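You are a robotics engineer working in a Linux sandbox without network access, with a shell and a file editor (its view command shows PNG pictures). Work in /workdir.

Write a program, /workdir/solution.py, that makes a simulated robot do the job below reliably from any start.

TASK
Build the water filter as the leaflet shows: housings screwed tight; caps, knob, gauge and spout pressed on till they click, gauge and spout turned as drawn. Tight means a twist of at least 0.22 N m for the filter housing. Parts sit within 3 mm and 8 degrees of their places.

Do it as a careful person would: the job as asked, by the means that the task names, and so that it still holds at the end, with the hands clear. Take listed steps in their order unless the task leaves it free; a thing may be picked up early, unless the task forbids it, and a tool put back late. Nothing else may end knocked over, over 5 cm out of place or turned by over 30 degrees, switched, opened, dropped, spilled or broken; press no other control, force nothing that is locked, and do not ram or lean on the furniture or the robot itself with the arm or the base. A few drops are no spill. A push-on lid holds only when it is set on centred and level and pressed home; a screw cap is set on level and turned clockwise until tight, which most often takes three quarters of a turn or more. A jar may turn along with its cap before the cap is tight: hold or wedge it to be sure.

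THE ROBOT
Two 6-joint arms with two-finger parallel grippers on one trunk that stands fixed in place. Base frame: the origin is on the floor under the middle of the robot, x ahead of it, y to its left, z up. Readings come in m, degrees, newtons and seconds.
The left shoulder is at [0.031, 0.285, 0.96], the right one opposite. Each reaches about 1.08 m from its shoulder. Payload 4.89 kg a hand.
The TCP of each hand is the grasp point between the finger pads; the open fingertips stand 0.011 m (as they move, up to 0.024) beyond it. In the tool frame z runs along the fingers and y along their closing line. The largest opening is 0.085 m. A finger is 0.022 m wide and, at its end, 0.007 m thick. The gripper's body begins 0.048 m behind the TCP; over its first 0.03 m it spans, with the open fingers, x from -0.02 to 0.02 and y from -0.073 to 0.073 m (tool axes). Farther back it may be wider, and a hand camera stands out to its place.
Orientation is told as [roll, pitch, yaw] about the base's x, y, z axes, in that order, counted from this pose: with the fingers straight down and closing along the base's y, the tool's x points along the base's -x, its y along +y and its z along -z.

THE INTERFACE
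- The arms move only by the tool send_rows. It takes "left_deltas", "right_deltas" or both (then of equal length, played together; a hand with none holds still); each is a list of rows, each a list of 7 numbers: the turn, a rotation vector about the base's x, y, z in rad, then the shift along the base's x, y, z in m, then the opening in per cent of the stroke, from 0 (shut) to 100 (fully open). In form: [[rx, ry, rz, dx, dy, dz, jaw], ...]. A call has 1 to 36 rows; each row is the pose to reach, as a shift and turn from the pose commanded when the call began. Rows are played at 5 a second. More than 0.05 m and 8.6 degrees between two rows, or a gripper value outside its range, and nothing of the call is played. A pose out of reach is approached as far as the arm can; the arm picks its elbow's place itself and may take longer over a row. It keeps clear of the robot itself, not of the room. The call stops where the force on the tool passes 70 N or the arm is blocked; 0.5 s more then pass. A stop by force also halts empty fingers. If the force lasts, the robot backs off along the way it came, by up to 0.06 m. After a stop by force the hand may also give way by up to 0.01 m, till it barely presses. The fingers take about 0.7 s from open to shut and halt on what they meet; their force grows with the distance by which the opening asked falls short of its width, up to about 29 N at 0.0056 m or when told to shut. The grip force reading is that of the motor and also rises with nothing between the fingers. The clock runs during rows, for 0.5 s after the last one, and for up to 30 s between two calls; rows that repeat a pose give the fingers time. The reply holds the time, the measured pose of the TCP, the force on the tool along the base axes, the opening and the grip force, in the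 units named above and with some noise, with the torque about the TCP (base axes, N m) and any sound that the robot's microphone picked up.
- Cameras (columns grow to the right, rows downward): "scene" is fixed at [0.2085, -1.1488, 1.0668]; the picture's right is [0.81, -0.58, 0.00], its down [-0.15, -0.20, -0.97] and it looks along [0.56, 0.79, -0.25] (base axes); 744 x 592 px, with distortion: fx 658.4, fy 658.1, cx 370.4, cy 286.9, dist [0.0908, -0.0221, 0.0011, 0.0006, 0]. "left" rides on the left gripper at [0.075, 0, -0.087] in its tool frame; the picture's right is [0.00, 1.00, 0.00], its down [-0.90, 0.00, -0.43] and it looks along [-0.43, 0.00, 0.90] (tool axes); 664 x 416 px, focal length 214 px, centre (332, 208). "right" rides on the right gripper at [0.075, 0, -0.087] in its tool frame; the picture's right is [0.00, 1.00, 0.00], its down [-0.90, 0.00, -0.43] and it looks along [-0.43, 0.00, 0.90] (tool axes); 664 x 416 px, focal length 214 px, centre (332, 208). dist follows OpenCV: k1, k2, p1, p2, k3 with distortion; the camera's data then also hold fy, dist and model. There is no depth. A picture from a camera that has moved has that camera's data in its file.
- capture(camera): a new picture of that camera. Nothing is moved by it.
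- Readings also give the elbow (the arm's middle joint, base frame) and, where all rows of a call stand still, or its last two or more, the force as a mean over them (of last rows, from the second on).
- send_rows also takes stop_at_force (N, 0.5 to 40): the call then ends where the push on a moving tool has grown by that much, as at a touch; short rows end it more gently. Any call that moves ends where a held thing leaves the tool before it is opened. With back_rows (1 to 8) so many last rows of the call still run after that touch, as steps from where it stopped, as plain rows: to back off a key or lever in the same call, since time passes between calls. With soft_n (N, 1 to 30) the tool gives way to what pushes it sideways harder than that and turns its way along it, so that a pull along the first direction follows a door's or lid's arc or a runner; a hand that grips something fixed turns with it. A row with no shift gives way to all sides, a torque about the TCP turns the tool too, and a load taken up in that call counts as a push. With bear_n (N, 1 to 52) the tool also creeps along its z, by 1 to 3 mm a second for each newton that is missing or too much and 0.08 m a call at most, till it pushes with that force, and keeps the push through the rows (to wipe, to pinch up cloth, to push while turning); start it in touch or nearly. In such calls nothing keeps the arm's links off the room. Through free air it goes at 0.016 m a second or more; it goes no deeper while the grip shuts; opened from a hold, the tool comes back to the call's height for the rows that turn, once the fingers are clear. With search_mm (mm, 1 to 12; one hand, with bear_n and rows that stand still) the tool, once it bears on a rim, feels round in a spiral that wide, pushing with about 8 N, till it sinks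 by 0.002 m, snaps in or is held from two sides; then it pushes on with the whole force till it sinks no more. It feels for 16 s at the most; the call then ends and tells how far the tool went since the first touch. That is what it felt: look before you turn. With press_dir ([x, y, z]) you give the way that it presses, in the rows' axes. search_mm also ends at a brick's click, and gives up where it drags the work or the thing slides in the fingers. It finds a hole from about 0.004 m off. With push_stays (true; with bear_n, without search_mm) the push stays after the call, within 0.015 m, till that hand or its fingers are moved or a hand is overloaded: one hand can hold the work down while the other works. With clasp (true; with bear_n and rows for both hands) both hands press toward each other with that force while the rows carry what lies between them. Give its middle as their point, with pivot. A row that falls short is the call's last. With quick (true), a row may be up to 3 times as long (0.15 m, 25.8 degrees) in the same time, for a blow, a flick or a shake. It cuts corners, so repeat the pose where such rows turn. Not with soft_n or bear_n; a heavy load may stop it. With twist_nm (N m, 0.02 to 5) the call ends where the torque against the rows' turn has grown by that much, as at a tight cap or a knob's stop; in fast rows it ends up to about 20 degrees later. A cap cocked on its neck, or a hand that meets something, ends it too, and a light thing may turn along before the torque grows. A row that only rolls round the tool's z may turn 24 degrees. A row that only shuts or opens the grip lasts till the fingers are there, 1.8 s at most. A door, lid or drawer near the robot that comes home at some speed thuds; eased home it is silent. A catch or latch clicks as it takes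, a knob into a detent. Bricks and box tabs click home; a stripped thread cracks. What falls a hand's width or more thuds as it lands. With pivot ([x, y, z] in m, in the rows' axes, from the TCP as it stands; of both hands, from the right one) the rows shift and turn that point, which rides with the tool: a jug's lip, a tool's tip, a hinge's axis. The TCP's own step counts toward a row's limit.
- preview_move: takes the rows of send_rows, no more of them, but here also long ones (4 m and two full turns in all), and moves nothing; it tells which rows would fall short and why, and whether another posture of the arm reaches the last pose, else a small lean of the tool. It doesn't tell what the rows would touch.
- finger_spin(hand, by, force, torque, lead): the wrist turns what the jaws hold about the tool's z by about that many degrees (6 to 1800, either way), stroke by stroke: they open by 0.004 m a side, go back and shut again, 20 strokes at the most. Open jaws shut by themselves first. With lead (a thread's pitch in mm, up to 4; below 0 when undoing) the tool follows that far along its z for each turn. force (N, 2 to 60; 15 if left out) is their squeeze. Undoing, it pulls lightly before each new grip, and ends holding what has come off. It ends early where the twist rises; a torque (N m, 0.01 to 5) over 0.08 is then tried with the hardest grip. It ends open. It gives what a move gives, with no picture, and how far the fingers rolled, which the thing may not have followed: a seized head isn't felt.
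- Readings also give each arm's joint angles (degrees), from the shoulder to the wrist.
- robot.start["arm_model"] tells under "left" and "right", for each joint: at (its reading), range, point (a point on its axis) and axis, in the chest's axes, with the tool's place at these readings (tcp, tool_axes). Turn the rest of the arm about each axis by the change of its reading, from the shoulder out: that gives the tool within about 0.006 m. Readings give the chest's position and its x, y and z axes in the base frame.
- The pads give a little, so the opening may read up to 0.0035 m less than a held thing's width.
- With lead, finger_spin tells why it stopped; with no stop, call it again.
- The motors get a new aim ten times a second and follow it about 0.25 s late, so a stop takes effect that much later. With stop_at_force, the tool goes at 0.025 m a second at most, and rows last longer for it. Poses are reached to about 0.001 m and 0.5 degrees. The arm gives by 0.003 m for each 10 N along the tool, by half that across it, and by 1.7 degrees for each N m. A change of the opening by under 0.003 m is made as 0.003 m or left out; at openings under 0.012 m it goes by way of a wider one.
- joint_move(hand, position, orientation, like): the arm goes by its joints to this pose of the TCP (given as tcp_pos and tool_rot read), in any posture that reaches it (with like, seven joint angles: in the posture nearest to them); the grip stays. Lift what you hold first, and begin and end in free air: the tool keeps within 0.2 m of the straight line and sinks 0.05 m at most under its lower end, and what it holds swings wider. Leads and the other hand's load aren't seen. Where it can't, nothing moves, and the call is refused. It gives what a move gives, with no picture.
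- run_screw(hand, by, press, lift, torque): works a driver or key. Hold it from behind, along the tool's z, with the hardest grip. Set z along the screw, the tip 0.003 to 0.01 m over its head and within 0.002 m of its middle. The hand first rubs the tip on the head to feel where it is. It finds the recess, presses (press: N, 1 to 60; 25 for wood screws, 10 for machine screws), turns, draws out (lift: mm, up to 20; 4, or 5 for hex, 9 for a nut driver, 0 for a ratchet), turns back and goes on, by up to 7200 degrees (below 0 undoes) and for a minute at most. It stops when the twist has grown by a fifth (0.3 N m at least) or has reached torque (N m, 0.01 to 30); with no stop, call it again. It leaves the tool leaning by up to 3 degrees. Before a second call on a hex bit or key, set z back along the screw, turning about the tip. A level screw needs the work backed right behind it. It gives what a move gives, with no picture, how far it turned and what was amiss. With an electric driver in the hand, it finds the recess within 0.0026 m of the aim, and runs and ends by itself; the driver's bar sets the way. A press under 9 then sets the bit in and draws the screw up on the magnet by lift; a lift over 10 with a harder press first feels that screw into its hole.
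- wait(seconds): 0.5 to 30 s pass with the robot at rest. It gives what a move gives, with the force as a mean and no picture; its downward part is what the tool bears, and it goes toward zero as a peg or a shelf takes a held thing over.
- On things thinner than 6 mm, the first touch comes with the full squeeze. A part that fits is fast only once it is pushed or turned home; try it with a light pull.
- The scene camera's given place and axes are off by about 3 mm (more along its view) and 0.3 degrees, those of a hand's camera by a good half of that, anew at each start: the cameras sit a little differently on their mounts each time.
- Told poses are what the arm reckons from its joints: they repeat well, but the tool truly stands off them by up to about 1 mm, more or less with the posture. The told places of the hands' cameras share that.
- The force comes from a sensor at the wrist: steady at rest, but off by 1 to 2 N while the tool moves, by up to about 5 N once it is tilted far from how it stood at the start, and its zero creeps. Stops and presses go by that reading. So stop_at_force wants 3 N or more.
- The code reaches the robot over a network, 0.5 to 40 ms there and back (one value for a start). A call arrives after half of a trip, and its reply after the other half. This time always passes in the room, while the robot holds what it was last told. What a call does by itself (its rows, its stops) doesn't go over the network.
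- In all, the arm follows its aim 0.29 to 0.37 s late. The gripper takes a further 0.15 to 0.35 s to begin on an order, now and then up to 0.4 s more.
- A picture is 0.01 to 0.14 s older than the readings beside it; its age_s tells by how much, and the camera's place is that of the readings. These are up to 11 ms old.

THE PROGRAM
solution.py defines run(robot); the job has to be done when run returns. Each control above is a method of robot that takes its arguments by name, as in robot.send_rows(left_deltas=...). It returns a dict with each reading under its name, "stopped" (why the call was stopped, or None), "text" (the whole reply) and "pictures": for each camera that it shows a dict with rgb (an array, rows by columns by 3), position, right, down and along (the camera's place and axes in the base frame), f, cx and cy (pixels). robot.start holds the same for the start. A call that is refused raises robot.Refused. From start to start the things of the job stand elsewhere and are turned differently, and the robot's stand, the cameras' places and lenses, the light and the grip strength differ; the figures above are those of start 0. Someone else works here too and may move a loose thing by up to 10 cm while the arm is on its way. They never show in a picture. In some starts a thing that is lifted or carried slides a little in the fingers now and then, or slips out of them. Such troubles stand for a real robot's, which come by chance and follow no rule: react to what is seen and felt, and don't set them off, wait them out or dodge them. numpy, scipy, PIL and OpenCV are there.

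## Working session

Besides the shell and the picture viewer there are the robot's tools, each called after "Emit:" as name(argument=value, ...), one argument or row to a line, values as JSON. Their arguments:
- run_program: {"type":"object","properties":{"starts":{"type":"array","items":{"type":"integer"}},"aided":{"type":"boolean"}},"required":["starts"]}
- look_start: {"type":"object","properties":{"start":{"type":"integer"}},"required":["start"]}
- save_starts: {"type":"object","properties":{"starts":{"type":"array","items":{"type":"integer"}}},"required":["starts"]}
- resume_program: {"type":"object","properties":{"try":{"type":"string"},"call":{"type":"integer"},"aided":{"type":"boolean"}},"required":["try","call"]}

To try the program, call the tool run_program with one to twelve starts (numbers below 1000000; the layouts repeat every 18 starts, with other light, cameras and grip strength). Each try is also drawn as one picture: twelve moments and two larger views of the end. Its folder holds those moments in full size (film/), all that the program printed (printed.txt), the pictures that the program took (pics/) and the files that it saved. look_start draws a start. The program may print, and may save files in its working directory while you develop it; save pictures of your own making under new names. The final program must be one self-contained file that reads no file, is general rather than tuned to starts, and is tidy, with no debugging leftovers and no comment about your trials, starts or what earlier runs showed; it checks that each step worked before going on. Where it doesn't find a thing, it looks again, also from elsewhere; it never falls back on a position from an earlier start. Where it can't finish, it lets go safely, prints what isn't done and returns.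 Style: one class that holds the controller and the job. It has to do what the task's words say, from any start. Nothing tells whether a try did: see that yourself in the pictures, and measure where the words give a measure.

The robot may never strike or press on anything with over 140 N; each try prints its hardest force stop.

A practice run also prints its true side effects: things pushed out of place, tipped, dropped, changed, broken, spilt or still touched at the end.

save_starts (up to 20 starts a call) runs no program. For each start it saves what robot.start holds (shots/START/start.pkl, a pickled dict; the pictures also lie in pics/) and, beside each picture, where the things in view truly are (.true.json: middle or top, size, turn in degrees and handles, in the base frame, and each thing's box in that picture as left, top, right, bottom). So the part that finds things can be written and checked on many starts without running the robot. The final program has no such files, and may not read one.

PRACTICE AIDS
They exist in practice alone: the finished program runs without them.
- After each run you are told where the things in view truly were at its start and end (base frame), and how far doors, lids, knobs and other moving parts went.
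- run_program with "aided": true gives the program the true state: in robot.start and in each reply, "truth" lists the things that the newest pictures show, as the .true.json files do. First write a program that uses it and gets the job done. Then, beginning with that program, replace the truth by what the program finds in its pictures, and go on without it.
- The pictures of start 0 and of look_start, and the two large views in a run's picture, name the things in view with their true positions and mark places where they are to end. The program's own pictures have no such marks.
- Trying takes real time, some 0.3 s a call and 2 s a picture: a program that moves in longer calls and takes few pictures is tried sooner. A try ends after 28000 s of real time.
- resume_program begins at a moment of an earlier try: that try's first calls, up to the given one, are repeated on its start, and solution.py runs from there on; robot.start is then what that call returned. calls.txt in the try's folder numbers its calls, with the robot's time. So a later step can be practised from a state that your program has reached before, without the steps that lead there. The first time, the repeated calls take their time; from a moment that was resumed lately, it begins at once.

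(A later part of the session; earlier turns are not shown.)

```bash
cd /workdir && cat src/a_head.py
```

```text
"""Builds the water filter: seals, cartridges, centring rings, housings, caps, gauge, knob, tray, grid, spout.

Parts are found by laying their edges and colours onto the pictures of the hand cameras. The tables of
shapes are written in millimetres, with the origin under the middle of a part. All else is in metres and
degrees, and a pose is a 4 x 4 matrix.
"""
import time  #D
from itertools import product
from types import SimpleNamespace as Record

import cv2
import numpy as np
from numpy.linalg import inv, norm
from scipy.spatial.transform import Rotation

UP = np.array([0.0, 0.0, 1.0])
LEVELS = TABLE, BOARD, RAILS, DECK = 0.710, 0.719, 0.726, 0.738  # heights of what parts rest on
CELL = 0.003                                                     # of the map of the table
MAP = np.stack(np.meshgrid(np.arange(0.42, 1.05, CELL), np.arange(-0.85, 0.7, CELL), indexing='ij'), -1)
SIDES = {'left': 1, 'right': -1}
STROKE = 0.085
STIFFNESS = np.array([5000, 5000, 2400])                         # N/m, of the arm with the fingers down
HOVER = 0.012                                                    # a part is lined up this far over its socket
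THREAD_TRAVEL, THREAD_PITCH = 0.009, 0.003
TIGHT = 0.36                                                     # N m, well over the twist that is asked
CLICKS = 'click', 'snap'
TEST = {}  #D
SURVEY = {'left': [(0.65, 0.17), (0.78, 0.20), (0.78, 0.36), (0.65, 0.42)],
          'right': [(0.65, -0.66), (0.78, -0.58), (0.65, -0.42), (0.78, -0.32), (0.71, -0.12)]}


# Poses

def pose(place=(0, 0, 0), roll=0, pitch=0, yaw=0):
    matrix = np.eye(4)
    matrix[:3, :3] = Rotation.from_euler('xyz', [roll, pitch, yaw], degrees=True).as_matrix()
    matrix[:3, 3] = place
    return matrix


def tool_pose(place, roll=0, pitch=0, yaw=0):
    return pose(place, roll, pitch, yaw) * [-1, 1, -1, 1]


def apply(matrix, points):
    return np.asarray(points) @ matrix[:3, :3].T + matrix[:3, 3]


def raised(matrix, height):
    return pose(height * UP) @ matrix


def nudged(matrix, change, frame):
    """The pose after a shift (mm) and a turn along and about the axes of the frame."""
    return frame @ pose(np.divide(change[:3], 1000), *change[3:6]) @ inv(frame) @ matrix


def apart(first, second):
    """The distance and the angle between two poses."""
    turn = Rotation.from_matrix(first[:3, :3] @ second[:3, :3].T)
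    return norm(first[:3, 3] - second[:3, 3]), np.degrees(turn.magnitude())


def tilt(matrix):
    return np.degrees(np.arccos(np.clip(matrix[2, 2], -1, 1)))


def heading(matrix):
    """The yaw of poses whose y axis is about level."""
    return np.degrees(np.arctan2(-matrix[..., 0, 1], matrix[..., 1, 1]))


def leaned(matrix, lean, centre):
    """The pose after the least turn about the centre that brings it to this tilt."""
    axis = np.cross(UP, matrix[:3, 2] + [1e-9, 0, 0])
    turn = np.eye(4)
    turn[:3, :3] = Rotation.from_rotvec(axis / norm(axis) * (lean - tilt(matrix)), degrees=True).as_matrix()
    return pose(centre) @ turn @ pose(-centre) @ matrix


def wrap(angle, period=360):
    return (angle + period / 2) % period - period / 2


def lattice(reach, step, heights=(0,)):
    """Shifts on a square lattice that is given in millimetres."""
    steps = np.arange(-reach, reach + 0.1, step)
    return np.array(list(product(steps, steps, heights))) / 1000


SPINS = np.array([pose(yaw=yaw) for yaw in range(0, 360, 10)])


# The arms and hands

def fingertip(opening):
    """How far the fingertips stand beyond the TCP."""
    return 0.0113 + 0.0572 * (np.sqrt(1 - (opening / 0.1144 - 0.103) ** 2) - 0.767)


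def hand_boxes(opening):
    """The hand as boxes in the tool frame: pads, fingers, links, palm, flange, camera, plug and wrist."""
    half, tip = opening / 2, fingertip(opening)
    finger = np.array([[[-0.011, half, tip - 0.038], [0.011, half + 0.0075, tip]],
                       [[-0.011, half, tip - 0.05], [0.011, half + 0.0125, tip - 0.015]],
                       [[-0.02, half - 0.003, -0.065], [0.02, half + 0.031, tip - 0.044]]])
    body = [[[-0.02, -0.068, -0.105], [0.02, 0.068, -0.055]], [[-0.04, -0.04, -0.145], [0.04, 0.04, -0.09]],
            [[0.055, -0.018, -0.115], [0.1, 0.018, -0.075]], [[-0.068, -0.015, -0.12], [-0.03, 0.015, -0.08]],
            [[-0.045, -0.045, -0.29], [0.045, 0.045, -0.145]]]
    return np.vstack([np.stack([finger, finger * [1, -1, 1]], 1).reshape(6, 2, 3), body])


def corners(boxes):
    return np.stack([boxes[:, ends, [0, 1, 2]] for ends in product((0, 1), repeat=3)], 1)


def distance_to_boxes(points, boxes, frames):
    """For each frame, the least distance between the points and the boxes that ride on it."""
    local = ((points - frames[:, None, :3, 3]) @ frames[:, :3, :3]).astype(np.float32)
    squares = [(np.maximum(abs(local - box.mean(0)) - abs(box[1] - box[0]) / 2, 0) ** 2).sum(2).min(1, initial=1)
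               for box in boxes.astype(np.float32)]
    return np.sqrt(np.min(squares, axis=0))


def arm_posture(hand, tools):
    """For tool poses: the arm's bearing, and where the forearm ends, ahead of and above the shoulder."""
    fingers = tools[..., :3, 2]
    x, y, z = (tools[..., :3, 3] - 0.2423 * fingers - [0.06, 0.42 * SIDES[hand], 0.96]).T
    bearing = np.arctan2(y, x) + SIDES[hand] * np.arcsin(np.minimum(0.1333 / np.hypot(x, y), 1))
    cos, sin = np.cos(bearing), np.sin(bearing)
    slope = np.arctan2(fingers[..., 0] * cos + fingers[..., 1] * sin, -fingers[..., 2])
    return np.degrees(bearing), x * cos + y * sin - 0.0997 * np.cos(slope), z - 0.0997 * np.sin(slope)


def reachable(hand, tools, span=0.803, twist=150):
    bearing, ahead, above = arm_posture(hand, tools)
    return (np.hypot(ahead, above) < span) & (above > -0.11) & (abs(wrap(heading(tools) - bearing)) < twist)


def between(hand, start, end, shares):
    """Tool poses on the straight way; the wrist turns the way round that its joint allows."""
    ends = []
    for tool in (start, end):
        roll, pitch, yaw = Rotation.from_matrix(tool[:3, :3] * [-1, 1, -1]).as_euler('xyz', degrees=True)
        bearing = arm_posture(hand, tool)[0]
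        ends.append(np.r_[tool[:3, 3], roll, pitch, bearing + wrap(yaw - bearing)])
    values = ends[0] + np.outer(shares, ends[1] - ends[0])
    return np.array([tool_pose(value[:3], *value[3:]) for value in values]), norm((ends[1] - ends[0])[3:])


# The parts

def edge_rows(points, along, face, wall, radius=0.0):
    """Edge samples: place, direction, the normals of the two faces that meet there, and a radius.

    With a radius, the sample lies on the outline of a round body about that place and direction.
    """
    columns = [np.broadcast_to(column, points.shape) for column in (points / 1000, along, face, wall)]
    return np.hstack(columns + [np.full((len(points), 1), radius / 1000)])


def ring_of(radius, z, count=8):
    angles = np.linspace(0, 2 * np.pi, count, endpoint=False)
    return np.c_[radius * np.cos(angles), radius * np.sin(angles), np.full(count, z)]


def circle(radius, z, face=1, wall=False):
    out = ring_of(1, 0, int(np.clip(1.8 * radius, 12, 36)))
    return edge_rows(radius * out + z * UP, np.cross(UP, out), face * UP, out if wall else face * UP)


def square(half, z, face=1, wall=False):
    out = np.repeat(ring_of(1, 0, 4), 8, axis=0)
    along = np.cross(UP, out)
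    points = half * (out + np.tile(np.linspace(-0.82, 0.82, 8), 4)[:, None] * along) + z * UP
    return edge_rows(points, along, face * UP, out if wall else face * UP)


def bars(offsets, half, z, count=4):
    points = np.array([(x, y, z) for x in offsets for y in np.linspace(-half, half, count)])
    return edge_rows(points, [0, 1, 0], UP, UP)


def tube(path, radius, face=0):
    along = np.gradient(path, axis=0)
    along /= norm(along, axis=1, keepdims=True)
    return np.vstack([edge_rows(path, along, face * UP, face * UP, side * radius) for side in (1, -1)])


def flanks(radius, low, high):
    count = int(np.clip((high - low) / 4, 2, 12))
    return tube(np.linspace(low, high, 2 * count + 1)[1::2, None] * UP, radius)


def cylinder(radius, low, high):
    return np.vstack([circle(radius, high, 1, True), circle(radius, low, -1, True), flanks(radius, low, high)])


def bend(y, z, radius, start, count):
    angles = np.radians(np.linspace(start, start - 90, count))
    return np.c_[0 * angles, y + radius * np.cos(angles), z + radius * np.sin(angles)]


def behind_arch(shape):
    """The shape with normals that leave it unseen from where the spout's arch hides it."""
    return np.hstack([shape[:, :6], np.tile([1, -0.3, 0, -1, -0.3, 0], (len(shape), 1)), shape[:, 12:]])


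def placed(shape, matrix):
    turned = [shape[:, first:first + 3] @ matrix[:3, :3].T for first in (3, 6, 9)]
    return np.hstack([apply(matrix, shape[:, :3]), *turned, shape[:, 12:]])


def hull_of(shape):
    """Points on the surface of a shape."""
    shape = shape[shape[:, 12] >= 0]
    cos, sin, _ = ring_of(1, 0, 10).T[..., None, None]
    around = cos * np.cross(shape[:, 3:6], [1, 0, 0]) + sin * [1, 0, 0]
    return np.unique((shape[:, :3] + shape[:, 12:] * around).reshape(-1, 3).round(4), axis=0)


def make_kind(shape, spots, finish, core=None, rests=(0, 90, 180), spins=(0, 0, 0, 0), sides=range(0, 360, 10),
              period=0, least=0.5, sway=0, **sizes):
    """A kind of part.

    spots: where its colour shows; finish: how it is fitted; core: what is round of a part that is not; rests
    and spins: the tilts at which it can lie (only one if both faces are alike), and its turn about its own axis then; sides: from where it can be
    gripped; period: the turn after which it looks the same (0 if round); least: the match that counts as seen;
    sway: how far it may lean where it stands. Of the sizes, pinch and offset tell where it is gripped, depth
    how far the fingertips go past there, floor how low on the part they may go and graze how near to the
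    ground, entry how far the part sinks into its socket, and spare and slack how much wider than the part the
    fingers open to grip it and to let it go.
    """
    usual = {'offset': 0, 'least_depth': -3.1, 'floor': -np.inf, 'graze': 1.2, 'spare': 12, 'slack': 7}
    sizes = {name: size / 1000 for name, size in {**usual, **sizes}.items()}
    shape = np.vstack(shape)
    hull = np.vstack([hull_of(shape), 0 * UP, sizes['height'] * UP])
    return Record(shape=shape, hull=hull, box=np.array([[hull.min(0), hull.max(0)]]), spots=spots / 1000, finish=finish,
                  core=core, rests=list(zip(rests, spins)), most_tilt=180 if len(rests) > 1 else 75,
                  sides=np.array(sides) // 10, period=period, least=least, sway=sway, **sizes,
                  to_grip=sizes['width'] + sizes['spare'], to_free=sizes['width'] + sizes['slack'])


ARCH = np.vstack([bend(33.6, 101.9, 33.6, 180, 12), np.linspace([0, 37, 135.5], [0, 49, 135.5], 4),
                  bend(52.4, 117.9, 17.6, 90, 7), np.linspace([0, 70, 114], [0, 70, 103], 3)])
CREST = tube(np.vstack([bend(33.6, 101.9, 33.6, 135, 12)[:6], np.linspace([0, 36, 135.5], [0, 50, 135.5], 6),
                        bend(52.4, 117.9, 17.6, 90, 10)[:8]]), 5.45)
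RISER = np.vstack([circle(12, 0, -1, True), behind_arch(np.vstack([circle(12, 29.5), flanks(12, 0, 29.5),
                                                                   flanks(5.4, 35, 100)]))])
STEM = np.vstack([circle(8.6, 0.5, -1), circle(5, 0.5, -1), tube(np.linspace(3, 9, 3)[:, None] * UP, 8.6, -1)])
SEAL = make_kind([circle(27.6, 3.8, 1, True), circle(27.6, 1, -1, True), circle(22.4, 3.8)], ring_of(25, 4),
                 'drop', rests=(0,), height=5, pinch=2.5, depth=3, least_depth=2.9, graze=-1, offset=24.6,
                 width=6.7, spare=8.5, entry=8)
CARTRIDGE = make_kind([cylinder(16.5, 0.5, 77.2), circle(5, 88.5, 1, True), flanks(5, 78, 88)], ring_of(12, 76),
                      'set', rests=(0, 90), height=90, pinch=62, depth=12, width=33, entry=23)
RING = make_kind([cylinder(18, 1.5, 9.2), circle(5.2, 9.2)], ring_of(12, 8), 'set', rests=(0,),
                 height=10, pinch=6, depth=4, width=36, entry=12)
HOUSING = make_kind([cylinder(27.1, 1.2, 15.3), circle(22.5, 15.3), flanks(26.5, 15, 99), circle(26.5, 99, 1, True)],
                    ring_of(24.7, 14), 'screw', least=0.4,
                    height=104, pinch=86, depth=10, width=54, slack=12, entry=76)
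CAP = make_kind([cylinder(11, 0.5, 14.4), circle(9.4, 17.1, 1, True), circle(5.2, 0, -1)], ring_of(7.5, 13), 'press',
                height=17.1, pinch=8.5, depth=5, width=21.5, entry=10)
GAUGE = make_kind([cylinder(17, 11.4, 22.3), circle(15.3, 24), STEM], ring_of(6, 24), 'press', rests=(0, 90, 54, 180),
                  period=360, height=24, pinch=19, depth=5, width=34, slack=6, entry=10)
KNOB = make_kind([cylinder(14.9, 12.8, 22), circle(12.1, 25.7), STEM], ring_of(8, 22), 'press',
                 rests=(0, 90, 64, 180), height=26, pinch=17, depth=8, width=30, entry=10)
TRAY = make_kind([square(27.3, 21, 1, True), square(24, 21), square(26.8, 0.5, -1, True)], ring_of(15, 15), 'set',
                 sides=(0, 90, 180, 270), period=90, height=22, pinch=17, depth=5, floor=8, width=54, entry=7)
GRID = make_kind([square(23.1, 15.6, 1, True), square(19.9, 15.6), square(23, 0, -1, True), circle(5.6, 34.7),
                  flanks(5.7, 20, 34), bars([-14.9, -8.3, 8.3, 14.9], 16, 15.6)], ring_of(15, 15), 'set',
                 rests=(0, 90, 90, 132), spins=(0, 0, 90, 0), period=180, least=0.42,
                 height=35, pinch=28, depth=9, floor=17.5, width=11.8, entry=19)
SPOUT = make_kind([RISER, tube(ARCH, 5.45)], np.vstack([[40 * UP, 60 * UP, 80 * UP], ARCH[::5]]), 'press',
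                  core=np.vstack([cylinder(12, 0, 29.5), flanks(5.4, 35, 100)]), rests=(3, 90, 90, 63),
                  spins=(-90, 0, 180, -90), sides=(90, 270), period=360, least=0.42, sway=3,
                  height=135, pinch=92, depth=12, width=10.9, entry=17)
FLAT_SPOUT = Record(**{**vars(SPOUT), 'sides': np.array([0, 18]), 'pinch': 0.06, 'depth': 0.006})
UPTURNED_TRAY = Record(**{**vars(TRAY), 'pinch': 0.007, 'floor': -np.inf})
NECK = make_kind([cylinder(22.1, 28, 42.6), circle(18.5, 42.6), circle(5, 51)], ring_of(20.3, 42), None,
                 height=52, width=44)
POST, SPOUT_POST, FRAME = cylinder(4.9, 28, 37.6), cylinder(4.9, 28, 44.6), square(27.4, 34.2)
RAIL_PAIR = bars([-21, -15, 15, 21], 29, 0, 13)
NECKS = [(-0.140, 0.028), (-0.058, 0.028), (0.024, 0.028)]
DECK_HALF = np.array([0.182, 0.072])

# The leaflet: name, kind, colour, socket, place on the base (to the right and to the back), height and yaw.
STEPS = [
    *[(f'seal {n + 1}', SEAL, 'red', None, neck, DECK, 0) for n, neck in enumerate(NECKS)],
    ('sediment cartridge', CARTRIDGE, 'white', NECK.shape, NECKS[0], DECK, 0),
    ('carbon cartridge', CARTRIDGE, 'black', NECK.shape, NECKS[1], DECK, 0),
    ('mineral cartridge', CARTRIDGE, 'blue', NECK.shape, NECKS[2], DECK, 0),
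    *[(f'centring ring {n + 1}', RING, 'yellow', None, neck, 0.816, 0) for n, neck in enumerate(NECKS)],
    *[(f'housing {n + 1}', HOUSING, 'grey', None, neck, 0.743, 0) for n, neck in enumerate(NECKS)],
    ('white cap', CAP, 'white', POST, (-0.140, -0.042), DECK, 0),
    ('black cap', CAP, 'black', POST, (-0.058, -0.042), DECK, 0),
    ('blue cap', CAP, 'blue', POST, (0.024, -0.042), DECK, 0),
    ('gauge', GAUGE, 'white', POST, (-0.099, -0.042), DECK, 0),
    ('knob', KNOB, 'teal', POST, (0.074, -0.042), DECK, 0),
    ('drip tray', TRAY, 'grey', FRAME, (0.135, -0.029), DECK, 0),
    ('drip grid', GRID, 'grey', None, (0.135, -0.029), 0.7415, 0),
    ('spout', SPOUT, 'busy', SPOUT_POST, (0.135, 0.046), DECK, 180),
]


def lowest(kind, matrix):
    return apply(matrix, kind.hull)[:, 2].min()


def resting(kind, matrix, level=0.0):
    """The pose, raised or lowered till the part rests on a surface at this level."""
    return raised(matrix, level - lowest(kind, matrix))


def lying(kind, lean, spin=0, yaw=0):
    """The pose of a part that rests with its middle over the origin."""
    return resting(kind, pose(pitch=lean, yaw=yaw) @ pose(-kind.height / 2 * UP, yaw=spin))


def middle(kind, matrix):
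    return apply(matrix, kind.height / 2 * UP)


def grip_on(kind, lean, back=0.0, aside=0.0):
    """The tool's pose in the frame of a part that it holds."""
    beyond = fingertip(kind.width) - kind.depth + back
    if kind is SEAL:  # both corners of the inner finger have to reach under the middle of the wall
        beyond -= 0.011 * abs(np.tan(np.radians(lean)))
    return tool_pose([0, kind.offset, kind.pinch], pitch=lean) @ pose([aside, 0, -beyond])
```

```bash
cd /workdir && cat src/b_vision.py
```

```text
# Vision

def project(view, points):
    local = (points - view.place) @ view.axes.T
    return view.centre + view.f * local[..., :2] / np.maximum(local[..., 2:], 1e-3)


def sample(image, pixels):
    rows = pixels.reshape(-1, pixels.shape[-2], 2).astype(np.float32)
    found = [cv2.remap(image, rows[first:first + 30000], None, cv2.INTER_LINEAR)
             for first in range(0, len(rows), 30000)]
    return np.concatenate(found).reshape(pixels.shape[:-1] + image.shape[2:])


def hidden(view, bodies):
    """The view without the pixels that the bodies (each a set of points) cover."""
    free = view.free.copy()
    for points in bodies:
        border = cv2.convexHull(np.clip(project(view, points), -9999, 9999).round().astype(np.int32))
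        cv2.fillConvexPoly(free, border, 0)
        cv2.polylines(free, [border], True, 0, 3)
    return Record(**{**vars(view), 'free': free})


def remounted(view, mount):
    """The view with its camera shifted (mm) and turned along and about its own axes."""
    return Record(**{**vars(view), 'place': view.place + mount[:3] @ view.axes / 1000,
                     'axes': pose(0, *mount[3:])[:3, :3] @ view.axes})


def blurred(view):
    """The view with wide edges, for a coarse search."""
    return Record(**{**vars(view), 'grain': cv2.GaussianBlur(view.grain, (0, 0), 2)})


def make_view(picture, tool, opening):
    """A picture with its camera, edge directions and colour classes; the hand itself is masked out."""
    rgb = picture['rgb'].astype(np.float32)
    left, _, right = np.linalg.svd([picture['right'], picture['down'], picture['along']])
    view = Record(place=np.array(picture['position']), axes=left @ right, f=picture['f'],
                  centre=(picture['cx'] - 0.5, picture['cy'] - 0.5),
                  free=np.pad(np.ones(np.subtract(rgb.shape[:2], 6), np.uint8), 3))
    view = hidden(view, apply(tool, corners(hand_boxes(opening)[:7])))
    view.rgb = picture['rgb']  #D

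    pixels = cv2.blur(rgb, (5, 5))[view.free > 0]
    darkest = pixels.min(1)
    low, high = np.percentile(darkest, [80, 96])
    rgb /= pixels[(darkest >= low) & (darkest <= high)].mean(0)

    even = cv2.GaussianBlur(np.sqrt(rgb), (0, 0), 0.6)
    grey = even.mean(2, keepdims=True)
    view.shades = np.dstack([grey, 2 * (even - grey)])
    smooth = cv2.GaussianBlur(view.shades, (0, 0), 0.7)
    gx, gy = (cv2.Sobel(smooth, -1, *order, scale=1 / 8) for order in ((1, 0), (0, 1)))
    xx, yy, xy = (gx * gx).sum(2), (gy * gy).sum(2), (gx * gy).sum(2)
    energy = xx + yy + max(6 * float(np.median((xx + yy)[view.free > 0])), 0.006 ** 2)
    view.grain = np.dstack([(xx - yy) / energy, 2 * xy / energy])

    logs = np.log(cv2.blur(rgb, (3, 3)) + 0.004)
    red, blue, light = logs[..., 0] - logs[..., 1], logs[..., 2] - logs[..., 1], logs.mean(2)
    view.tints = np.dstack([red, blue, light])
    plain = (abs(red) < 0.17) & (abs(blue) < 0.3)
    classes = {'red': (red > 0.5) & (blue > -0.7), 'yellow': (red > 0) & (blue + 2 * red < -0.15),
               'teal': (red < -0.3) & (blue < 0.22), 'blue': (red < -0.3) & (blue > 0.25),
               'white': plain & (light - 2 * blue > -0.8), 'black': plain & (light - 2 * blue < -0.65),
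               'grey': plain, 'wood': red - blue > 0.42,
               'busy': cv2.blur(norm(view.grain, axis=2) * view.free, (15, 15)) > 0.16}
    view.classes = {name: mask.astype(np.uint8) for name, mask in classes.items()}
    return view


def outline(view, shape, shifts=None):
    """Where a shape's edges lie in the picture, which way they run there, and which of them face the camera.

    With shifts, all three are given for each shift.
    """
    shape = placed(shape, np.c_[view.axes, -view.axes @ view.place]).T[:, None]
    points = shape[:3].copy()
    if shifts is not None:
        shape = shape.astype(np.float32)
        points = shape[:3] + (view.axes @ shifts.T).astype(np.float32)[..., None]
    along, round_ = shape[3:6], shape[12, 0] != 0
    seen = np.minimum((points * shape[6:9]).sum(0), (points * shape[9:12]).sum(0)) <= 0
    if round_.any():
        axis, radius = along[..., round_], shape[12][:, round_]
        side = np.cross(points[..., round_], axis, axis=0)
        distance = np.sqrt((side * side).sum(0)) + 1e-9
        sine = np.clip(radius / distance, -1, 1)
        points[..., round_] += radius / distance * (side * np.sqrt(1 - sine ** 2) + np.cross(side, axis, axis=0) * sine)
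        seen[:, round_] &= abs(sine) < 0.8
    flat = points[:2] / np.maximum(points[2], 1e-3)
    run = along[:2] - flat * along[2]
    run /= np.sqrt((run * run).sum(0)) + 1e-12
    found = np.dstack([view.f * flat[0] + view.centre[0], view.f * flat[1] + view.centre[1]]), np.dstack(run), seen
    return found if shifts is not None else [each[0] for each in found]


def in_sight(view, shape):
    """Which of a shape's edges face the camera and are not covered."""
    pixels, _, seen = outline(view, shape)
    return seen & (sample(view.free, pixels[None])[0] > 0)


def average(views, points, shifts, doubt, measure):
    """For each shift of the points, the mean of what the nearby views measure on their free pixels.

    The doubt is the share of one view's worth of nothing that is added, so that little evidence counts little.
    """
    shifts = np.zeros((1, 3)) if shifts is None else shifts
    total, count = np.zeros(len(shifts)), np.full(len(shifts), doubt * len(points))
    for view in views:
        near = norm(points.mean(0) + shifts - view.place, axis=1) < 0.44
        if near.any():
            pixels, values, seen = measure(view, shifts[near])
            seen = seen * sample(view.free, pixels)
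            total[near] += (values * seen).sum(1)
            count[near] += seen.sum(1)
    return total / count


def agreement(view, pixels, run):
    """Near 1 where an edge of the picture runs the given way, near -1 where one runs across it."""
    grain, x, y = sample(view.grain, pixels), run[..., 0], run[..., 1]
    return grain[..., 0] * (y * y - x * x) - 2 * grain[..., 1] * x * y


def match(views, shape, shifts=None):
    """How well the pictures' edges run along those of the shape, from about 0 to 1, for each shift."""
    def measure(view, near):
        pixels, run, seen = outline(view, shape, near)
        return pixels, agreement(view, pixels, run), seen
    return average(views, shape[:, :3], shifts, 0.15, measure)


def share(views, colour, spots, shifts=None):
    """The share of the spots that show this colour, for each shift."""
    def measure(view, near):
        pixels = project(view, spots + near[:, None])
        return pixels, sample(view.classes[colour], pixels), 1.0
    return average(views, spots, shifts, 0.15, measure)


def nearest_edges(view, shape, reach):
    """For each sample of a shape: the strongest edge within reach (pixels), its normal and its weight."""
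    pixels, run, seen = outline(view, shape)
    normal = np.c_[-run[:, 1], run[:, 0]]
    steps = np.arange(-reach - 1, reach + 1.01, 0.5)
    lines = pixels[:, None] + steps[:, None] * normal[:, None]
    profile = sum(sample(view.shades, lines + side * run[:, None]) for side in (-1, 0, 1)) / 3
    slope = norm(profile[:, 2:] - profile[:, :-2], axis=2)
    before, here, after, steps = slope[:, :-2], slope[:, 1:-1], slope[:, 2:], steps[2:-2]
    peaks = np.where((here >= after) & (here > before), here, 0) * np.exp(-0.5 * (steps / reach) ** 2)
    best = np.arange(len(pixels)), peaks.argmax(1)
    curve = np.minimum(before[best] - 2 * here[best] + after[best], -1e-6)
    offsets = steps[best[1]] + 0.25 * np.clip((before[best] - after[best]) / curve, -2, 2)
    edges = pixels + offsets[:, None] * normal
    free = sample(view.free, np.stack([pixels, edges])).min(0)
    return edges, normal, np.clip(peaks.max(1) / 0.04, 0, 1) * seen * free


def fit(model, spread, reaches):
    """The values that lay model(values), a list of views and shapes, onto the pictures' edges.

    The spread tells how far each value is expected from zero; one without spread stays there.
    """
    basis = np.diag(np.array(spread, float))[np.nonzero(spread)]
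    units = np.zeros(len(basis))
    for reach in reaches:
        found = [nearest_edges(view, shape, reach) for view, shape in model(units @ basis)]
        edges, normals, weights = (np.concatenate(column) for column in zip(*found))

        def misses(at):
            return ((np.vstack([outline(*pair)[0] for pair in model(at @ basis)]) - edges) * normals).sum(1)

        miss = misses(units)
        slopes = np.array([(misses(units + 0.01 * axis) - miss) / 0.01 for axis in np.eye(len(units))]).T
        step = np.zeros(len(units))
        for _ in range(8):
            weighted = slopes.T * weights / (1 + ((miss + slopes @ step) / (reach / 5)) ** 2)
            step = -np.linalg.solve(weighted @ slopes + np.eye(len(units)), weighted @ miss + units)
        units = units + step
    return units @ basis


def align(views, shape, start, frame, spread, reaches=(2.5, 2, 1.5, 1.5)):
    """The match and the pose of a shape, fitted from a start by shifts and turns in the given frame."""
    def model(change):
        moved = placed(shape, nudged(start, change, frame))
        return [(view, moved) for view in views]
    found = nudged(start, fit(model, spread, reaches), frame)
    return match(views, placed(shape, found))[0], found


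def shows_yaw(kind, matrix):
    return bool(kind.period) or 8 < tilt(matrix) < 172


def align_resting(views, kind, start):
    """The match and the pose of a part that keeps its height and, but for its sway, its tilt."""
    spread = [3, 3, 0, kind.sway, kind.sway, 5 * shows_yaw(kind, start)]
    return align(views, kind.shape, start, pose(middle(kind, start)), spread)


def align_freely(views, kind, start, sway):
    """The match and the pose of a part that may be raised and, by about the sway, tilted otherwise."""
    return align(views, kind.shape, start, pose(middle(kind, start)), [3, 3, 3, sway, sway, 8], (5, 4, 3, 2, 1.5))


def best_of(fits):
    return max(fits, key=lambda entry: entry[0])


def scan(views, shape, starts, shifts, cost=0.0):
    """The start and shift, as one pose, at which the shape matches best; the cost is taken off per metre."""
    scores = [match(views, placed(shape, start), shifts) - cost * norm(shifts, axis=1) for start in starts]
    start, shift = np.unravel_index(np.argmax(scores), np.shape(scores))
    return pose(shifts[shift]) @ starts[start]


def crispness(views, shape):
    """Like the match, but only edges that lie within a fraction of a pixel count."""
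    def measure(view, _):
        pixels, run, seen = outline(view, shape)
        edges = nearest_edges(view, shape, 3)[0]
        return pixels[None], agreement(view, pixels, run) * np.exp(-((edges - pixels) ** 2).sum(1)), seen
    return average(views, shape[:, :3], None, 0.15, measure)[0]


def identify(views, kind, centre, level):
    """The pose of a part near this centre that lies any way, on or a little over this level."""
    coarse, shifts = [blurred(view) for view in views], lattice(15, 3, range(0, 29, 4))
    step, thinned = 15 if kind.height < 0.05 else 9, kind.shape[::len(kind.shape) // 40]
    fits = []
    for lean, spin in {*kind.rests, *product(range(0, kind.most_tilt + 1, step), [spin for _, spin in kind.rests])}:
        usual = (lean, spin) in kind.rests
        count = 360 * (1 if kind.period and kind is not GAUGE else np.sin(np.radians(lean))) // step + 1
        starts = [pose([*centre[:2], level]) @ lying(kind, lean, spin, yaw) for yaw in np.arange(count) * 360 / count]
        scores = np.array([match(coarse, placed(thinned, start), shifts) for start in starts])
        for index in np.argsort(-scores.max(1))[:6 if usual else 2]:
            found = align_freely(views, kind, pose(shifts[scores[index].argmax()]) @ starts[index], 1 if usual else 6)[1]
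            fits.append((crispness(views, placed(kind.shape, found)) + 0.03 * usual, found))
    FITS[:] = fits  #D
    return laid_flat(views, kind, best_of(fits)[1])


def laid_flat(views, kind, found):
    """The pose, set at the nearest right angle on the nearest level if it matches about as well so."""
    flat = leaned(found, 90 * round(tilt(found) / 90), middle(kind, found))
    level = min(LEVELS, key=lambda level: abs(level - lowest(kind, flat)))
    score, flat = align_resting(views, kind, resting(kind, flat, level))
    return flat if score > match(views, placed(kind.shape, found))[0] - 0.08 else found


FITS, WAYS = [], []  #D
def settle(views, kind, guess):
    """The match and the pose of a loose part near a guess, at the same tilt and height."""
    yaws = range(-9, 10, 3) if shows_yaw(kind, guess) else [0]
    starts = [nudged(guess, [0, 0, 0, 0, 0, yaw], pose(middle(kind, guess))) for yaw in yaws]
    return align_resting(views, kind, scan(views, kind.shape, starts, lattice(9, 1)))


def search(views, kind, colour, cells, most, lean, spin):
    """The best matches and poses of a part on any of the cells, at this tilt or, if it can't rest so, about so."""
    rest, aslant = lying(kind, lean, spin), (lean, spin) not in kind.rests
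    anchor = kind.spots[0] if kind.core is None else kind.spots[0] * UP
    cells = cells + apply(rest, anchor)[2] * UP
    for gate in dict.fromkeys(['busy', colour]):
        cells = cells[share(views, gate, np.zeros((1, 3)), cells) > 0.45]
    if kind.core is not None and lean < 8:
        cells = cells[np.argsort(-match(views, placed(kind.core[::2], pose(-anchor)), cells))[:800]]
    period = 360 if lean % 180 else 0 if kind is GAUGE else kind.period
    scanned, found = [blurred(view) for view in views] if aslant else views, []
    for yaw in np.arange(0, period or 1, 6 if kind is SPOUT else 10):
        turned = pose(yaw=yaw) @ rest
        turned[:3, 3] -= apply(turned, anchor)
        shape = placed(kind.shape, turned)
        places = cells[share(views, colour, apply(turned, kind.spots), cells) > 0.5]
        for thinning, keep in ((7, 500), (3, 80)):
            places = places[np.argsort(-match(scanned, shape[::thinning], places))[:keep]]
        found += [(score, place, turned) for score, place in zip(match(scanned, shape, places), places)]
    best = []
    for _, place, turned in sorted(found, key=lambda entry: -entry[0]):
        start = turned.copy()
        start[:3, 3] += place
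        if len(best) < most and all(norm((start - other)[:2, 3]) > 0.02 for other in best):
            best.append(start)
    fits = [align_freely(views, kind, start, 8) if aslant else align_resting(views, kind, start) for start in best]
    beside = ring_of(0.007, 0, 24)  # a match on a long straight edge is just as good a little farther along
    return [(score, found) for score, found in fits
            if score > match(views, placed(kind.shape, found), beside).max() + 0.08]


def tints_at(views, points):
    """The mean redness, blueness and lightness at the points, over the views that show them."""
    pixels = [project(view, points)[None] for view in views]
    weights = [sample(view.free, at)[0, :, None] / norm(points[0] - view.place) ** 2 + 1e-6
               for view, at in zip(views, pixels)]
    return sum(sample(view.tints, at)[0] * weight for view, at, weight in zip(views, pixels, weights)) / sum(weights)


def bore_seen(views, matrix):
    """From -1 to 1: whether the underside of a part in this pose is darker in its middle than at its rim."""
    votes, weights = 0.0, 0.3
    for view in views:
        toward = view.place - matrix[:3, 3]
        facing = max(-matrix[:3, 2] @ toward / norm(toward), 0)
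        inner, outer = (np.median(tints_at([view], apply(matrix, ring_of(radius, 0, 16)))[:, 2])
                        for radius in (0.003, 0.007))
        votes += facing * np.clip((outer - inner - 0.25) / 0.15, -1, 1)
        weights += facing
    return votes / weights


def right_way_up(views, kind, found):
    """The match and the pose of a small part, turned end for end if its outline and its bore tell so.

    The tray upside down has no edge that it lacks upright, so it needs a clearly better match to count.
    """
    fits = [settle(views, kind, start) for start in (found, found @ pose(kind.height * UP, pitch=180))]
    WAYS[:] = [(round(s, 2), round(crispness(views, placed(kind.shape, p)), 2), round(bore_seen(views, p), 2), round(tilt(p))) for s, p in fits]  #D
    return max(fits, key=lambda fit: fit[0] + (0.05 * fit[1][2, 2] if kind is TRAY else 0.2 * bore_seen(views, fit[1])))


def read_dial(views, gauge):
    """The gauge's pose, turned so that the red, yellow and green band of its dial lies as in its shape."""
    red, blue, _ = tints_at(views, apply(gauge, ring_of(10.5, 24, 360) / 1000)).T
    angles = (np.arange(360) + 30) % 360 - 30
    bands = [angles < 22, (22 <= angles) & (angles < 67), (67 <= angles) & (angles < 210)]
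    pairs = [(red, 1.0 * bands[0] + 0.2 * bands[1] - 0.7 * bands[2]), (blue, -1.0 * bands[1] - 0.4 * bands[2])]
    scores = sum(np.array([(seen - seen.mean()) @ np.roll(drawn, turn) for turn in range(360)]) for seen, drawn in pairs)
    return gauge @ pose(yaw=scores.argmax())
```

```bash
cd /workdir && sed -n 1,400p src/c_class.py
```

```text
class FilterBuilder:
    """The controller and the job.

    One hand works at a time. A part is 'loose', 'started' on its thread, 'placed' or, once that has been seen,
    'done'. A setback that can be made good is raised as a RuntimeError, and a lost thing as a LookupError.
    """

    def __init__(self, robot):
        self.robot = robot
        self.reply = robot.start
        self.hand = 'left'
        self.opening = STROKE
        self.held = None
        self.idle_force = self.idle_torque = np.zeros(3)
        self.mounts = {}
        self.base = None
        self.tops = self.ground = np.full(MAP.shape[:2], DECK)
        self.back = np.inf
        self.homes = []
        self.rails = []
        self.liked_yaw = 0
        self.parts = [Record(number=number, name=name, kind=kind, colour=colour, socket=socket, state='loose',
                             seat=pose([*place, height - TABLE], yaw=yaw), pose=None, grip=None, home=None,
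                             left_at=None, radius=np.inf, leads=[], doubts=[], pushed=False)
                      for number, (name, kind, colour, socket, place, height, yaw) in enumerate(STEPS)]

    def log(self, *words):  #D
        with open('log.txt', 'a') as f:  #D
            print('%6.1f %5.0f' % (self.reply.get('time', 0), time.process_time()), *words, file=f)  #D
  #D
    def note(self, tag, part, score, matrix, view=None, shapes=None):  #D
        centre = middle(part.kind, matrix) if part else apply(matrix, [0, 0, 0.026])  #D
        truth = [t for t in self.truth or [] if norm(np.array(t['centre']) - centre) < 0.04 and  #D
                 (part.name.strip(' 123').split()[-1] if part else 'base') in t['name']]  #D
        told = ''  #D
        if truth:  #D
            t = min(truth, key=lambda t: norm(np.array(t['centre']) - centre))  #D
            told = 'err %s yaw %.0f tilt %s' % (np.round(1000 * (centre - t['centre']), 1), t['yaw'], t['tilt'])  #D
        self.log('  ', tag, '%.2f' % score, np.round(1000 * centre, 1), 'tilt %.1f yaw %.1f' % (tilt(matrix), heading(matrix)), told)  #D
        if view is not None:  #D
            image = cv2.resize((255 * (view.rgb[..., ::-1] / 255.0) ** 0.6).astype(np.uint8), None, fx=3, fy=3, interpolation=cv2.INTER_CUBIC)  #D
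            for shape in shapes or [placed(part.kind.shape, matrix)]:  #D
                pixels, _, seen = outline(view, shape)  #D
                for x, y in np.clip(pixels[seen] * 3 + 1, -999, 9999).round().astype(int).tolist():  #D
                    cv2.circle(image, (x, y), 1, (0, 255, 0), -1)  #D
            x, y = np.clip(project(view, centre) * 3, [250, 250], [1742, 998]).astype(int)  #D
            cv2.imwrite('d_%06.1f_%s_%s.jpg' % (self.reply.get('time', 0), part.name.replace(' ', ''), tag), image[y - 250:y + 250, x - 250:x + 250])  #D
  #D
    def tell(self, part, start, goal, best):  #D
        kind = part.kind  #D
        self.log('   plan', best.hand, 'cost %.1f' % best.cost, 'lean %.0f' % (180 - tilt(best.grip)), 'yaw %.0f -> %.0f' % (heading(start @ best.grip), heading(goal @ best.spin @ best.grip)), (1000 * best.grip[:3, 3]).round(1), 'gaps %.0f %.0f' % (1000 * self.gap(hand_boxes(kind.to_grip), (start @ best.grip)[None], part)[0], 1000 * self.gap(hand_boxes(kind.to_free), (goal @ best.spin @ best.grip)[None], part)[0]))  #D
  #D
    def inject(self, part, start, end):  #D
        if not hasattr(self, 'rng'):  #D
            self.rng, self.dropped = np.random.default_rng(int(1e4 * self.robot.start['left_tcp_pos'][0]) + TEST.get('seed', 0)), set()  #D
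        if apart(start, end)[0] > 0.1 and part.name not in self.dropped:  #D
            self.dropped.add(part.name)  #D
            if self.rng.random() < TEST.get('drop', 0) and any(w in part.name for w in TEST.get('which', [''])):  #D
                count = int(np.clip(1.5 * max(apart(start, end)[0] / 0.045, apart(start, end)[1] / 7) + 1, 4, 35))  #D
                times = np.arange(1, count + 1) / count  #D
                tools = between(self.hand, start, end, times ** 2 * (3 - 2 * times))[0]  #D
                first = int(self.rng.uniform(0.05, 0.6) * count)  #D
                rows = [[*Rotation.from_matrix(t[:3, :3] @ start[:3, :3].T).as_rotvec().tolist(), *(t - start)[:3, 3].tolist(), 0.0 if n < first else 100 * part.kind.to_free / STROKE] for n, t in enumerate(tools[:first + 3])]  #D
                self.reply = self.robot.send_rows(**{f'{self.hand}_deltas': rows})  #D
                self.opening = part.kind.to_free  #D
                self.log('INJECTED DROP', part.name, self.tool()[:3, 3].round(3), self.reply.get('heard'))  #D
                self.lose(part)  #D
                raise RuntimeError('it slipped out of the fingers')  #D
  #D
    # The job

    def build(self):
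        try:
            self.get_bearings()
            for part in self.parts:
                if TEST:  #D
                    if 'groups' in TEST: TEST['only'], TEST['which'] = TEST['groups'][int(1e4 * abs(self.robot.start['right_tcp_pos'][0])) % len(TEST['groups'])]  #D
                    if any(w in part.name for w in TEST.get('only', [''])) and self.reply['time'] < TEST.get('until', 1e9):  #D
                        try:  #D
                            self.install(part)  #D
                        except (RuntimeError, LookupError) as trouble:  #D
                            self.log('GAVE UP', part.name, trouble)  #D
                            print('GAVE UP', part.name, trouble)  #D
                            self.get_free()  #D
                    continue  #D
                self.install(part)
        except (RuntimeError, LookupError, self.robot.Refused) as trouble:
            print(f'Stopped: {trouble}.')
            self.log('STOPPED', trouble)  #D
        try:
            self.get_free()
            self.park()
        except (RuntimeError, self.robot.Refused) as trouble:
            print(f'The {self.hand} hand could not be parked: {trouble}.')
        left = [part.name for part in self.parts if part.state != 'done']
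        print('Not done: ' + ', '.join(left) + '.' if left else 'The water filter is built.')
        self.log('END', left)  #D

    def install(self, part):
        """Works on a part till it is seen in its place; later tries turn the hand other ways."""
        upset = False
        for yaw in 2 * (0, 0, 0, 50, -50, 90, -90):
            self.log('==', part.name)  #D
            self.tries = getattr(self, 'tries', []) + [part.name]  #D
            if TEST and (self.tries.count(part.name) > 6 or self.reply['time'] > TEST.get('until', 1e9) + 150): break  #D
            self.liked_yaw = yaw
            try:
                if upset:
                    upset = False
                    self.get_free()
                    self.check_base()
                if part.state == 'loose':
                    self.fetch(part)
                if part.state == 'started':
                    self.screw(part)
                if part.state == 'placed':
                    self.confirm(part)
                if part.state == 'done':
                    return
            except RuntimeError as setback:
                print(f'{part.name}: {setback}.')
                self.log('SETBACK', setback)  #D
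                upset = True
        raise RuntimeError(f'the {part.name} could not be fitted')

    def fetch(self, part):
        """Takes a loose part to its socket or, if that can't be done in one go, a step nearer to it."""
        views = self.inspect(part)
        plan = self.plan(part, part.pose, self.entry_pose(part), direct=True)
        if plan:
            self.tell(part, part.pose, self.entry_pose(part), plan)  #D
            self.pick(part, plan, views)
            self.insert(part, plan)
        else:
            self.rearrange(part, views)

    def entry_pose(self, part):
        """Where the hand takes a part: a housing to the top of the thread, a seal over the rim of its neck."""
        return raised(self.base @ part.seat, {'screw': THREAD_TRAVEL, 'drop': 0.021}.get(part.kind.finish, 0))

    def sight_seated(self, part, views):
        """Whether the views show a part in its place, and by how much it is turned there."""
        kind, seat = part.kind, self.base @ part.seat
        sway = 1 if kind.period == 360 else 3
        yaws = np.arange(-kind.period / 2, kind.period / 2) if kind.period and kind is not GAUGE else [0]
        start = scan(views, kind.shape, [seat @ pose(yaw=yaw) for yaw in yaws], np.zeros((1, 3)))
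        spread = [2, 2, 1, sway, sway, 4 if kind.period else 0]
        score, found = align(views, kind.shape, start, pose(middle(kind, seat)), spread, (4, 3, 2, 1.5))
        if kind is GAUGE:
            found = read_dial(views, found)
        self.note('confirm%d' % len(views), part, score, found, views[-1])  #D
        local = inv(seat) @ found
        askew = wrap(heading(local), kind.period) if kind.period else 0
        self.log('      seat off', (1000 * local[:3, 3]).round(1), 'askew %.1f' % askew)  #D
        if kind.period == 360: self.log('   askew %.1f' % askew)  #D
        return score > kind.least - 0.13 and norm(local[:3, 3]) < 0.0025 and tilt(local) < 6, askew

    def take_hold(self, part, plan, views):
        kind, before = part.kind, part.pose
        self.use(plan.hand)
        lift = self.lift_over(part, before @ plan.grip)
        self.travel(raised(before @ plan.grip, lift), kind.to_grip)
        close = self.look()
        if part.state == 'loose':
            self.leave(part, before)
            if not self.sight(part, [*views, close]) or match([close], placed(kind.shape, part.pose)) < kind.least / 2:
                raise RuntimeError('it is no longer where it was')
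            if apart(before, part.pose)[1] > 15:
                raise RuntimeError('it lies otherwise than it seemed')
        tool = part.pose @ plan.grip
        self.move(raised(tool, lift - 0.008))
        self.tare()
        self.move(tool, step=0.006, stop_at_force=6)
        if self.tool()[2, 3] - tool[2, 3] > 0.002:
            raise RuntimeError('the fingers met something on the way down')
        self.ease()
        self.squeeze(part)
        part.grip = inv(part.pose) @ self.tool()

    def pick(self, part, plan, views):
        """Grips a part, lifts it a little and, if it is under the spout's arch or rubs on a thing, takes it aside."""
        self.take_hold(part, plan, views)
        height = part.kind.entry + HOVER if self.on_base(part.pose[:3, 3]) else 0.025
        self.move(raised(self.tool(), height), step=0.015)
        shifts = sorted(lattice(50, 10), key=norm)
        tools = np.array([pose(shift) @ self.tool() for shift in shifts])
        gaps = self.gap(part.kind.box, tools @ inv(part.grip))
        if gaps[0] < 0.002:
            gaps = np.minimum(gaps, self.gap(hand_boxes(part.kind.width), tools))
            self.log('   aside', shifts[np.argmax((gaps > 0.008) & reachable(self.hand, tools))])  #D
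            self.move(tools[np.argmax((gaps > 0.008) & reachable(self.hand, tools))], step=0.01)

    def insert(self, part, plan):
        kind = part.kind
        for _ in range(3):
            goal = self.line_up(part, lambda: self.entry_pose(part) @ plan.spin, kind.entry, on_base=True)
            if self.push_home(part, goal):
                break
            self.ease()
            self.move(raised(self.tool(), kind.entry + HOVER - self.height_over(part, goal)), step=0.015)
        else:
            raise RuntimeError('it does not go home')
        if kind.finish == 'screw':
            part.pose, part.state = goal, 'started'
            return
        part.pose, part.state = self.base @ part.seat, 'placed'
        self.release()
        self.withdraw(part)

    def height_over(self, part, goal):
        return (self.tool() - goal @ part.grip)[2, 3]

    def lower(self, part, goal, enough):
        """Lowers the held part onto its goal, and feels for the way in if it stops more than enough short."""
        kind = part.kind
        if any(w in part.name for w in TEST.get('offset', [])) and not hasattr(part, 'misaimed'):  #D
            part.misaimed = np.random.default_rng(int(self.reply['time'] * 10)).uniform(0, 7)  #D
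            goal = pose(0.0016 * np.array([np.cos(part.misaimed), np.sin(part.misaimed), 0])) @ goal @ pose(yaw=2 * (kind is GRID))  #D
            self.log('MISAIM', np.cos(part.misaimed).round(2), np.sin(part.misaimed).round(2))  #D
            self.move(raised(goal @ part.grip, kind.entry + HOVER))  #D
        if any(w in part.name for w in TEST.get('twist', [])) and not hasattr(part, 'twisted'):  #D
            part.twisted, goal = True, goal @ pose(yaw=12)  #D
            self.move(raised(goal @ part.grip, kind.entry + HOVER))  #D
        if kind is GRID:
            return self.tap_in(part, goal)
        self.move(raised(goal @ part.grip, -0.009 if kind is SEAL else -0.004), step=0.005, stop_at_force=5)
        self.log('   lowered: short %.1f' % (1000 * self.height_over(part, goal)), self.reading('force'))  #D
        if kind is not SEAL and self.height_over(part, goal) > enough:
            self.bear(10, search_mm=4)
            self.log('   searched: short %.1f' % (1000 * self.height_over(part, goal)), self.reading('force'))  #D
            self.ease(sideways=True)
            if kind.period == 360 and part.state == 'loose' and self.height_over(part, goal) < enough:
                self.aim(part)

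    def aim(self, part):
        """Turns the gauge or the spout, which may have rolled in the fingers, on its post till it points as drawn."""
        for _ in range(3):
            self.sight_held(self.look())
            found = self.tool() @ inv(part.grip)
            askew = wrap(heading(found) - heading(self.base @ part.seat))
            self.log('   aim: askew %.1f' % askew)  #D
            tool = nudged(self.tool(), [0, 0, 0, 0, 0, -askew], pose(found[:3, 3]))
            if abs(askew) < 2.5 or self.gap(hand_boxes(part.kind.to_free), tool[None])[0] < 0.001:
                return
            self.move(tool, twist_nm=0.5)

    def tap_in(self, part, goal):
        """Lowers the grid gently, and again a little aside or turned as long as it meets the rim of the tray."""
        for x, y, yaw in ((0, 0, 0), (1, 0, 0), (0, 1, 0), (-1, 0, 0), (0, -1, 0), (0, 0, 2), (0, 0, -2)):
            tool = nudged(goal, [x, y, 0, 0, 0, yaw], goal) @ part.grip
            self.move(raised(tool, part.kind.entry + 0.003))
            self.move(raised(tool, -0.004), step=0.002, stop_at_force=3.5)
            self.log('   tapped: short %.1f' % (1000 * self.height_over(part, goal)))  #D
            if self.height_over(part, goal) < 0.002:
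                return
            self.move(raised(tool, part.kind.entry + 0.003))

    def push_home(self, part, goal):
        """Sets the held part into its socket and, if it is one to be pressed on, presses till it clicks."""
        if part.kind.finish != 'press':
            self.lower(part, goal, 0.002)
            return self.height_over(part, goal) < 0.002
        self.lower(part, goal, 0.006)
        for force in (18, 26, 34):
            if part.state == 'loose' and -0.004 < self.height_over(part, goal) < 0.006:
                self.bear(force)
                self.log('   pressed', force, 'short %.1f' % (1000 * self.height_over(part, goal)), self.reading('force'), part.state)  #D
        return part.state == 'placed' or self.is_fast()

    def is_fast(self):
        """Whether the held part stays where it is in a light pull."""
        self.ease()
        start = self.tool()
        self.play([raised(start, 0.003)] * 4)
        pull = (self.idle_force - self.reading('force'))[2]
        self.log('   pull %.1f' % pull)  #D
        self.play([start] * 2)
        return pull > 1.5


    def confirm(self, part):
        """Checks in one picture or, if in doubt, in three that the part sits in its place, and helps if it does not."""
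        kind, views = part.kind, [self.look()]
        seated, askew = self.sight_seated(part, views)
        if not seated or abs(askew) > 3.5:
            views += [self.look_at(part, self.liked_yaw + yaw) for yaw in (-40, 40)]
            self.sight_base(views)
            seated, askew = self.sight_seated(part, views)
        if (seated or kind.finish == 'press') and abs(askew) < 6:
            part.state = 'done'
        elif kind.finish == 'press':
            self.turn_true(part, askew)
        elif kind is SEAL and not part.pushed:
            self.push_down(part)
        else:
            if kind.finish != 'screw':
                part.state, part.pushed = 'loose', False
                self.leave(part, part.pose)
            raise RuntimeError('it is not seen in its place')

    def turn_true(self, part, askew):
        """Grips the gauge or the spout again and turns it on its post till it points as drawn."""
        seat = self.base @ part.seat
        part.pose = seat @ pose(yaw=askew)
        goal = part.pose @ pose(yaw=-np.clip(askew, -45, 45))
        plan = self.plan(part, part.pose, goal, direct=True)
        if not plan:
            raise RuntimeError('there is no way to turn it')
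        self.tell(part, part.pose, goal, plan)  #D
        self.take_hold(part, plan, [])
        self.move(goal @ part.grip, twist_nm=0.5)
        self.log('   turned', self.reading('force') - self.idle_force, self.reading('wrist_torque') - self.idle_torque)  #D
        self.bear(26)  # a twist can spring the catch
        part.pose = goal
        self.release()
        self.withdraw(part)

    def push_down(self, part):
        """Pushes a seal that hangs on its neck down, with a finger on either side of the neck."""
        opening, part.pushed = 0.0495, True
        for yaw in (0, 90):
            grips = [pose(yaw=yaw + turn) @ tool_pose(0.0055 * UP, pitch=lean) @ pose(-fingertip(opening) * UP)
                     for lean in (0, -8, 8, -16, 16) for turn in (0, 180)]
            tools = part.pose @ np.array(grips)
            for hand in sorted(SIDES, key=lambda hand: hand != self.hand):
                free = np.isfinite(self.costs(hand, part, tools, opening, lift=0.04))
                if free.any():
                    self.use(hand)
                    self.travel(raised(tools[free.argmax()], 0.04), opening)
                    self.move(tools[free.argmax()], step=0.005, stop_at_force=8)
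                    self.log('   pushed down', (1000 * (self.tool() - tools[free.argmax()])[2, 3]).round(1))  #D
                    self.move(raised(self.tool(), 0.04), step=0.02)
                    break

    def rearrange(self, part, views):
        """Sets a part down elsewhere, a step nearer to a pose from which it can be fitted."""
        kind, seat = part.kind, self.entry_pose(part)
        spots = self.free_spots(part) if self.can_grip(part) else []
        for (lean, spin), spot in product(kind.rests[:3 if tilt(part.pose) > 45 else 1], spots):
            choices = []
            stands = self.stands(part, [spot])
            for rest in [pose(spot) @ lying(kind, lean, spin, yaw) for yaw in range(0, 360, 30)] if lean > 8 else stands:
                plan = lean < tilt(part.pose) + 45 and self.plan(part, part.pose, rest)
                then = plan and self.plan(part, rest, seat if lean < 8 else stands[0] if lean < 135 else rest, lean < 8)
                if then:
                    choices.append((plan.cost + then.cost, plan, rest))
            if choices:
                _, plan, rest = min(choices, key=lambda choice: choice[0])
                self.log('   rearrange', round(tilt(rest)), rest[:3, 3].round(3), round(heading(rest)), len(choices))  #D
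                self.tell(part, part.pose, rest, plan)  #D
                self.pick(part, plan, views)
                return self.set_down(part, rest @ plan.spin)
        self.make_room(part)

    def can_grip(self, part):
        return bool(self.plan(part, part.pose, part.pose))

    def make_room(self, part):
        """Moves the loose neighbour that is most in the way of the hand."""
        centre, choices = middle(part.kind, part.pose), []
        for other in self.parts[part.number + 1:]:
            if other.pose is not None:
                distance = norm((apply(other.pose, other.kind.hull) - centre)[:, :2], axis=1).min()
                if distance < 0.09 and self.can_grip(other):
                    place, other.pose = other.pose, None
                    choices.append((distance - self.can_grip(part), other))
                    other.pose = place
        if not choices:
            raise RuntimeError('there is no way to grip it')
        other = min(choices, key=lambda choice: choice[0])[1]
        self.log('   make room:', other.name)  #D
        self.rearrange(other, self.inspect(other))

    def stands(self, part, spots):
        """Poses in which a part stays upright: on the free spots or, for the spout, on its peg and turned to the open."""
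        if part.kind is SPOUT:
            stands = [pose(part.home[:3, 3], yaw=yaw) for yaw in range(0, 360, 30)]
            others = self.obstacles(part)[:, :2]
            return sorted(stands, key=lambda stand: norm(others - apply(stand, [0, 0.05, 0])[:2], axis=1).min())[-5:]
        return [pose(spot) @ lying(part.kind, 0, yaw=heading(self.entry_pose(part)) + yaw)
                for spot in spots for yaw in ((0, 90, 180, 270) if part.kind.period else (0,))]

    def set_down(self, part, goal):
        on_peg = part.kind is SPOUT and tilt(goal) < 8
        self.line_up(part, lambda: goal, part.kind.entry if on_peg else 0.005, on_base=False)
        if on_peg:
            self.lower(part, goal, 0.004)
        else:
            self.move(raised(goal @ part.grip, -0.01), step=0.003, stop_at_force=3.5)
        part.pose = self.tool() @ inv(part.grip)
        self.leave(part, part.pose)
        self.release()
        self.withdraw(part)

    def put_aside(self, part):
        """Puts a held part back where it stood or, if that was no good place, upright on a free spot."""
        goals = np.array([part.pose] + [stand @ spin for stand in self.stands(part, self.free_spots(part))
                                        for spin in SPINS[:9 if part.kind.period else 36]])
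        costs = self.costs(self.hand, part, goals @ part.grip, part.kind.to_free, lift=0.03)
        costs[0] += 9 if self.on_base(part.pose[:3, 3]) or tilt(part.pose) > 8 else -2
```

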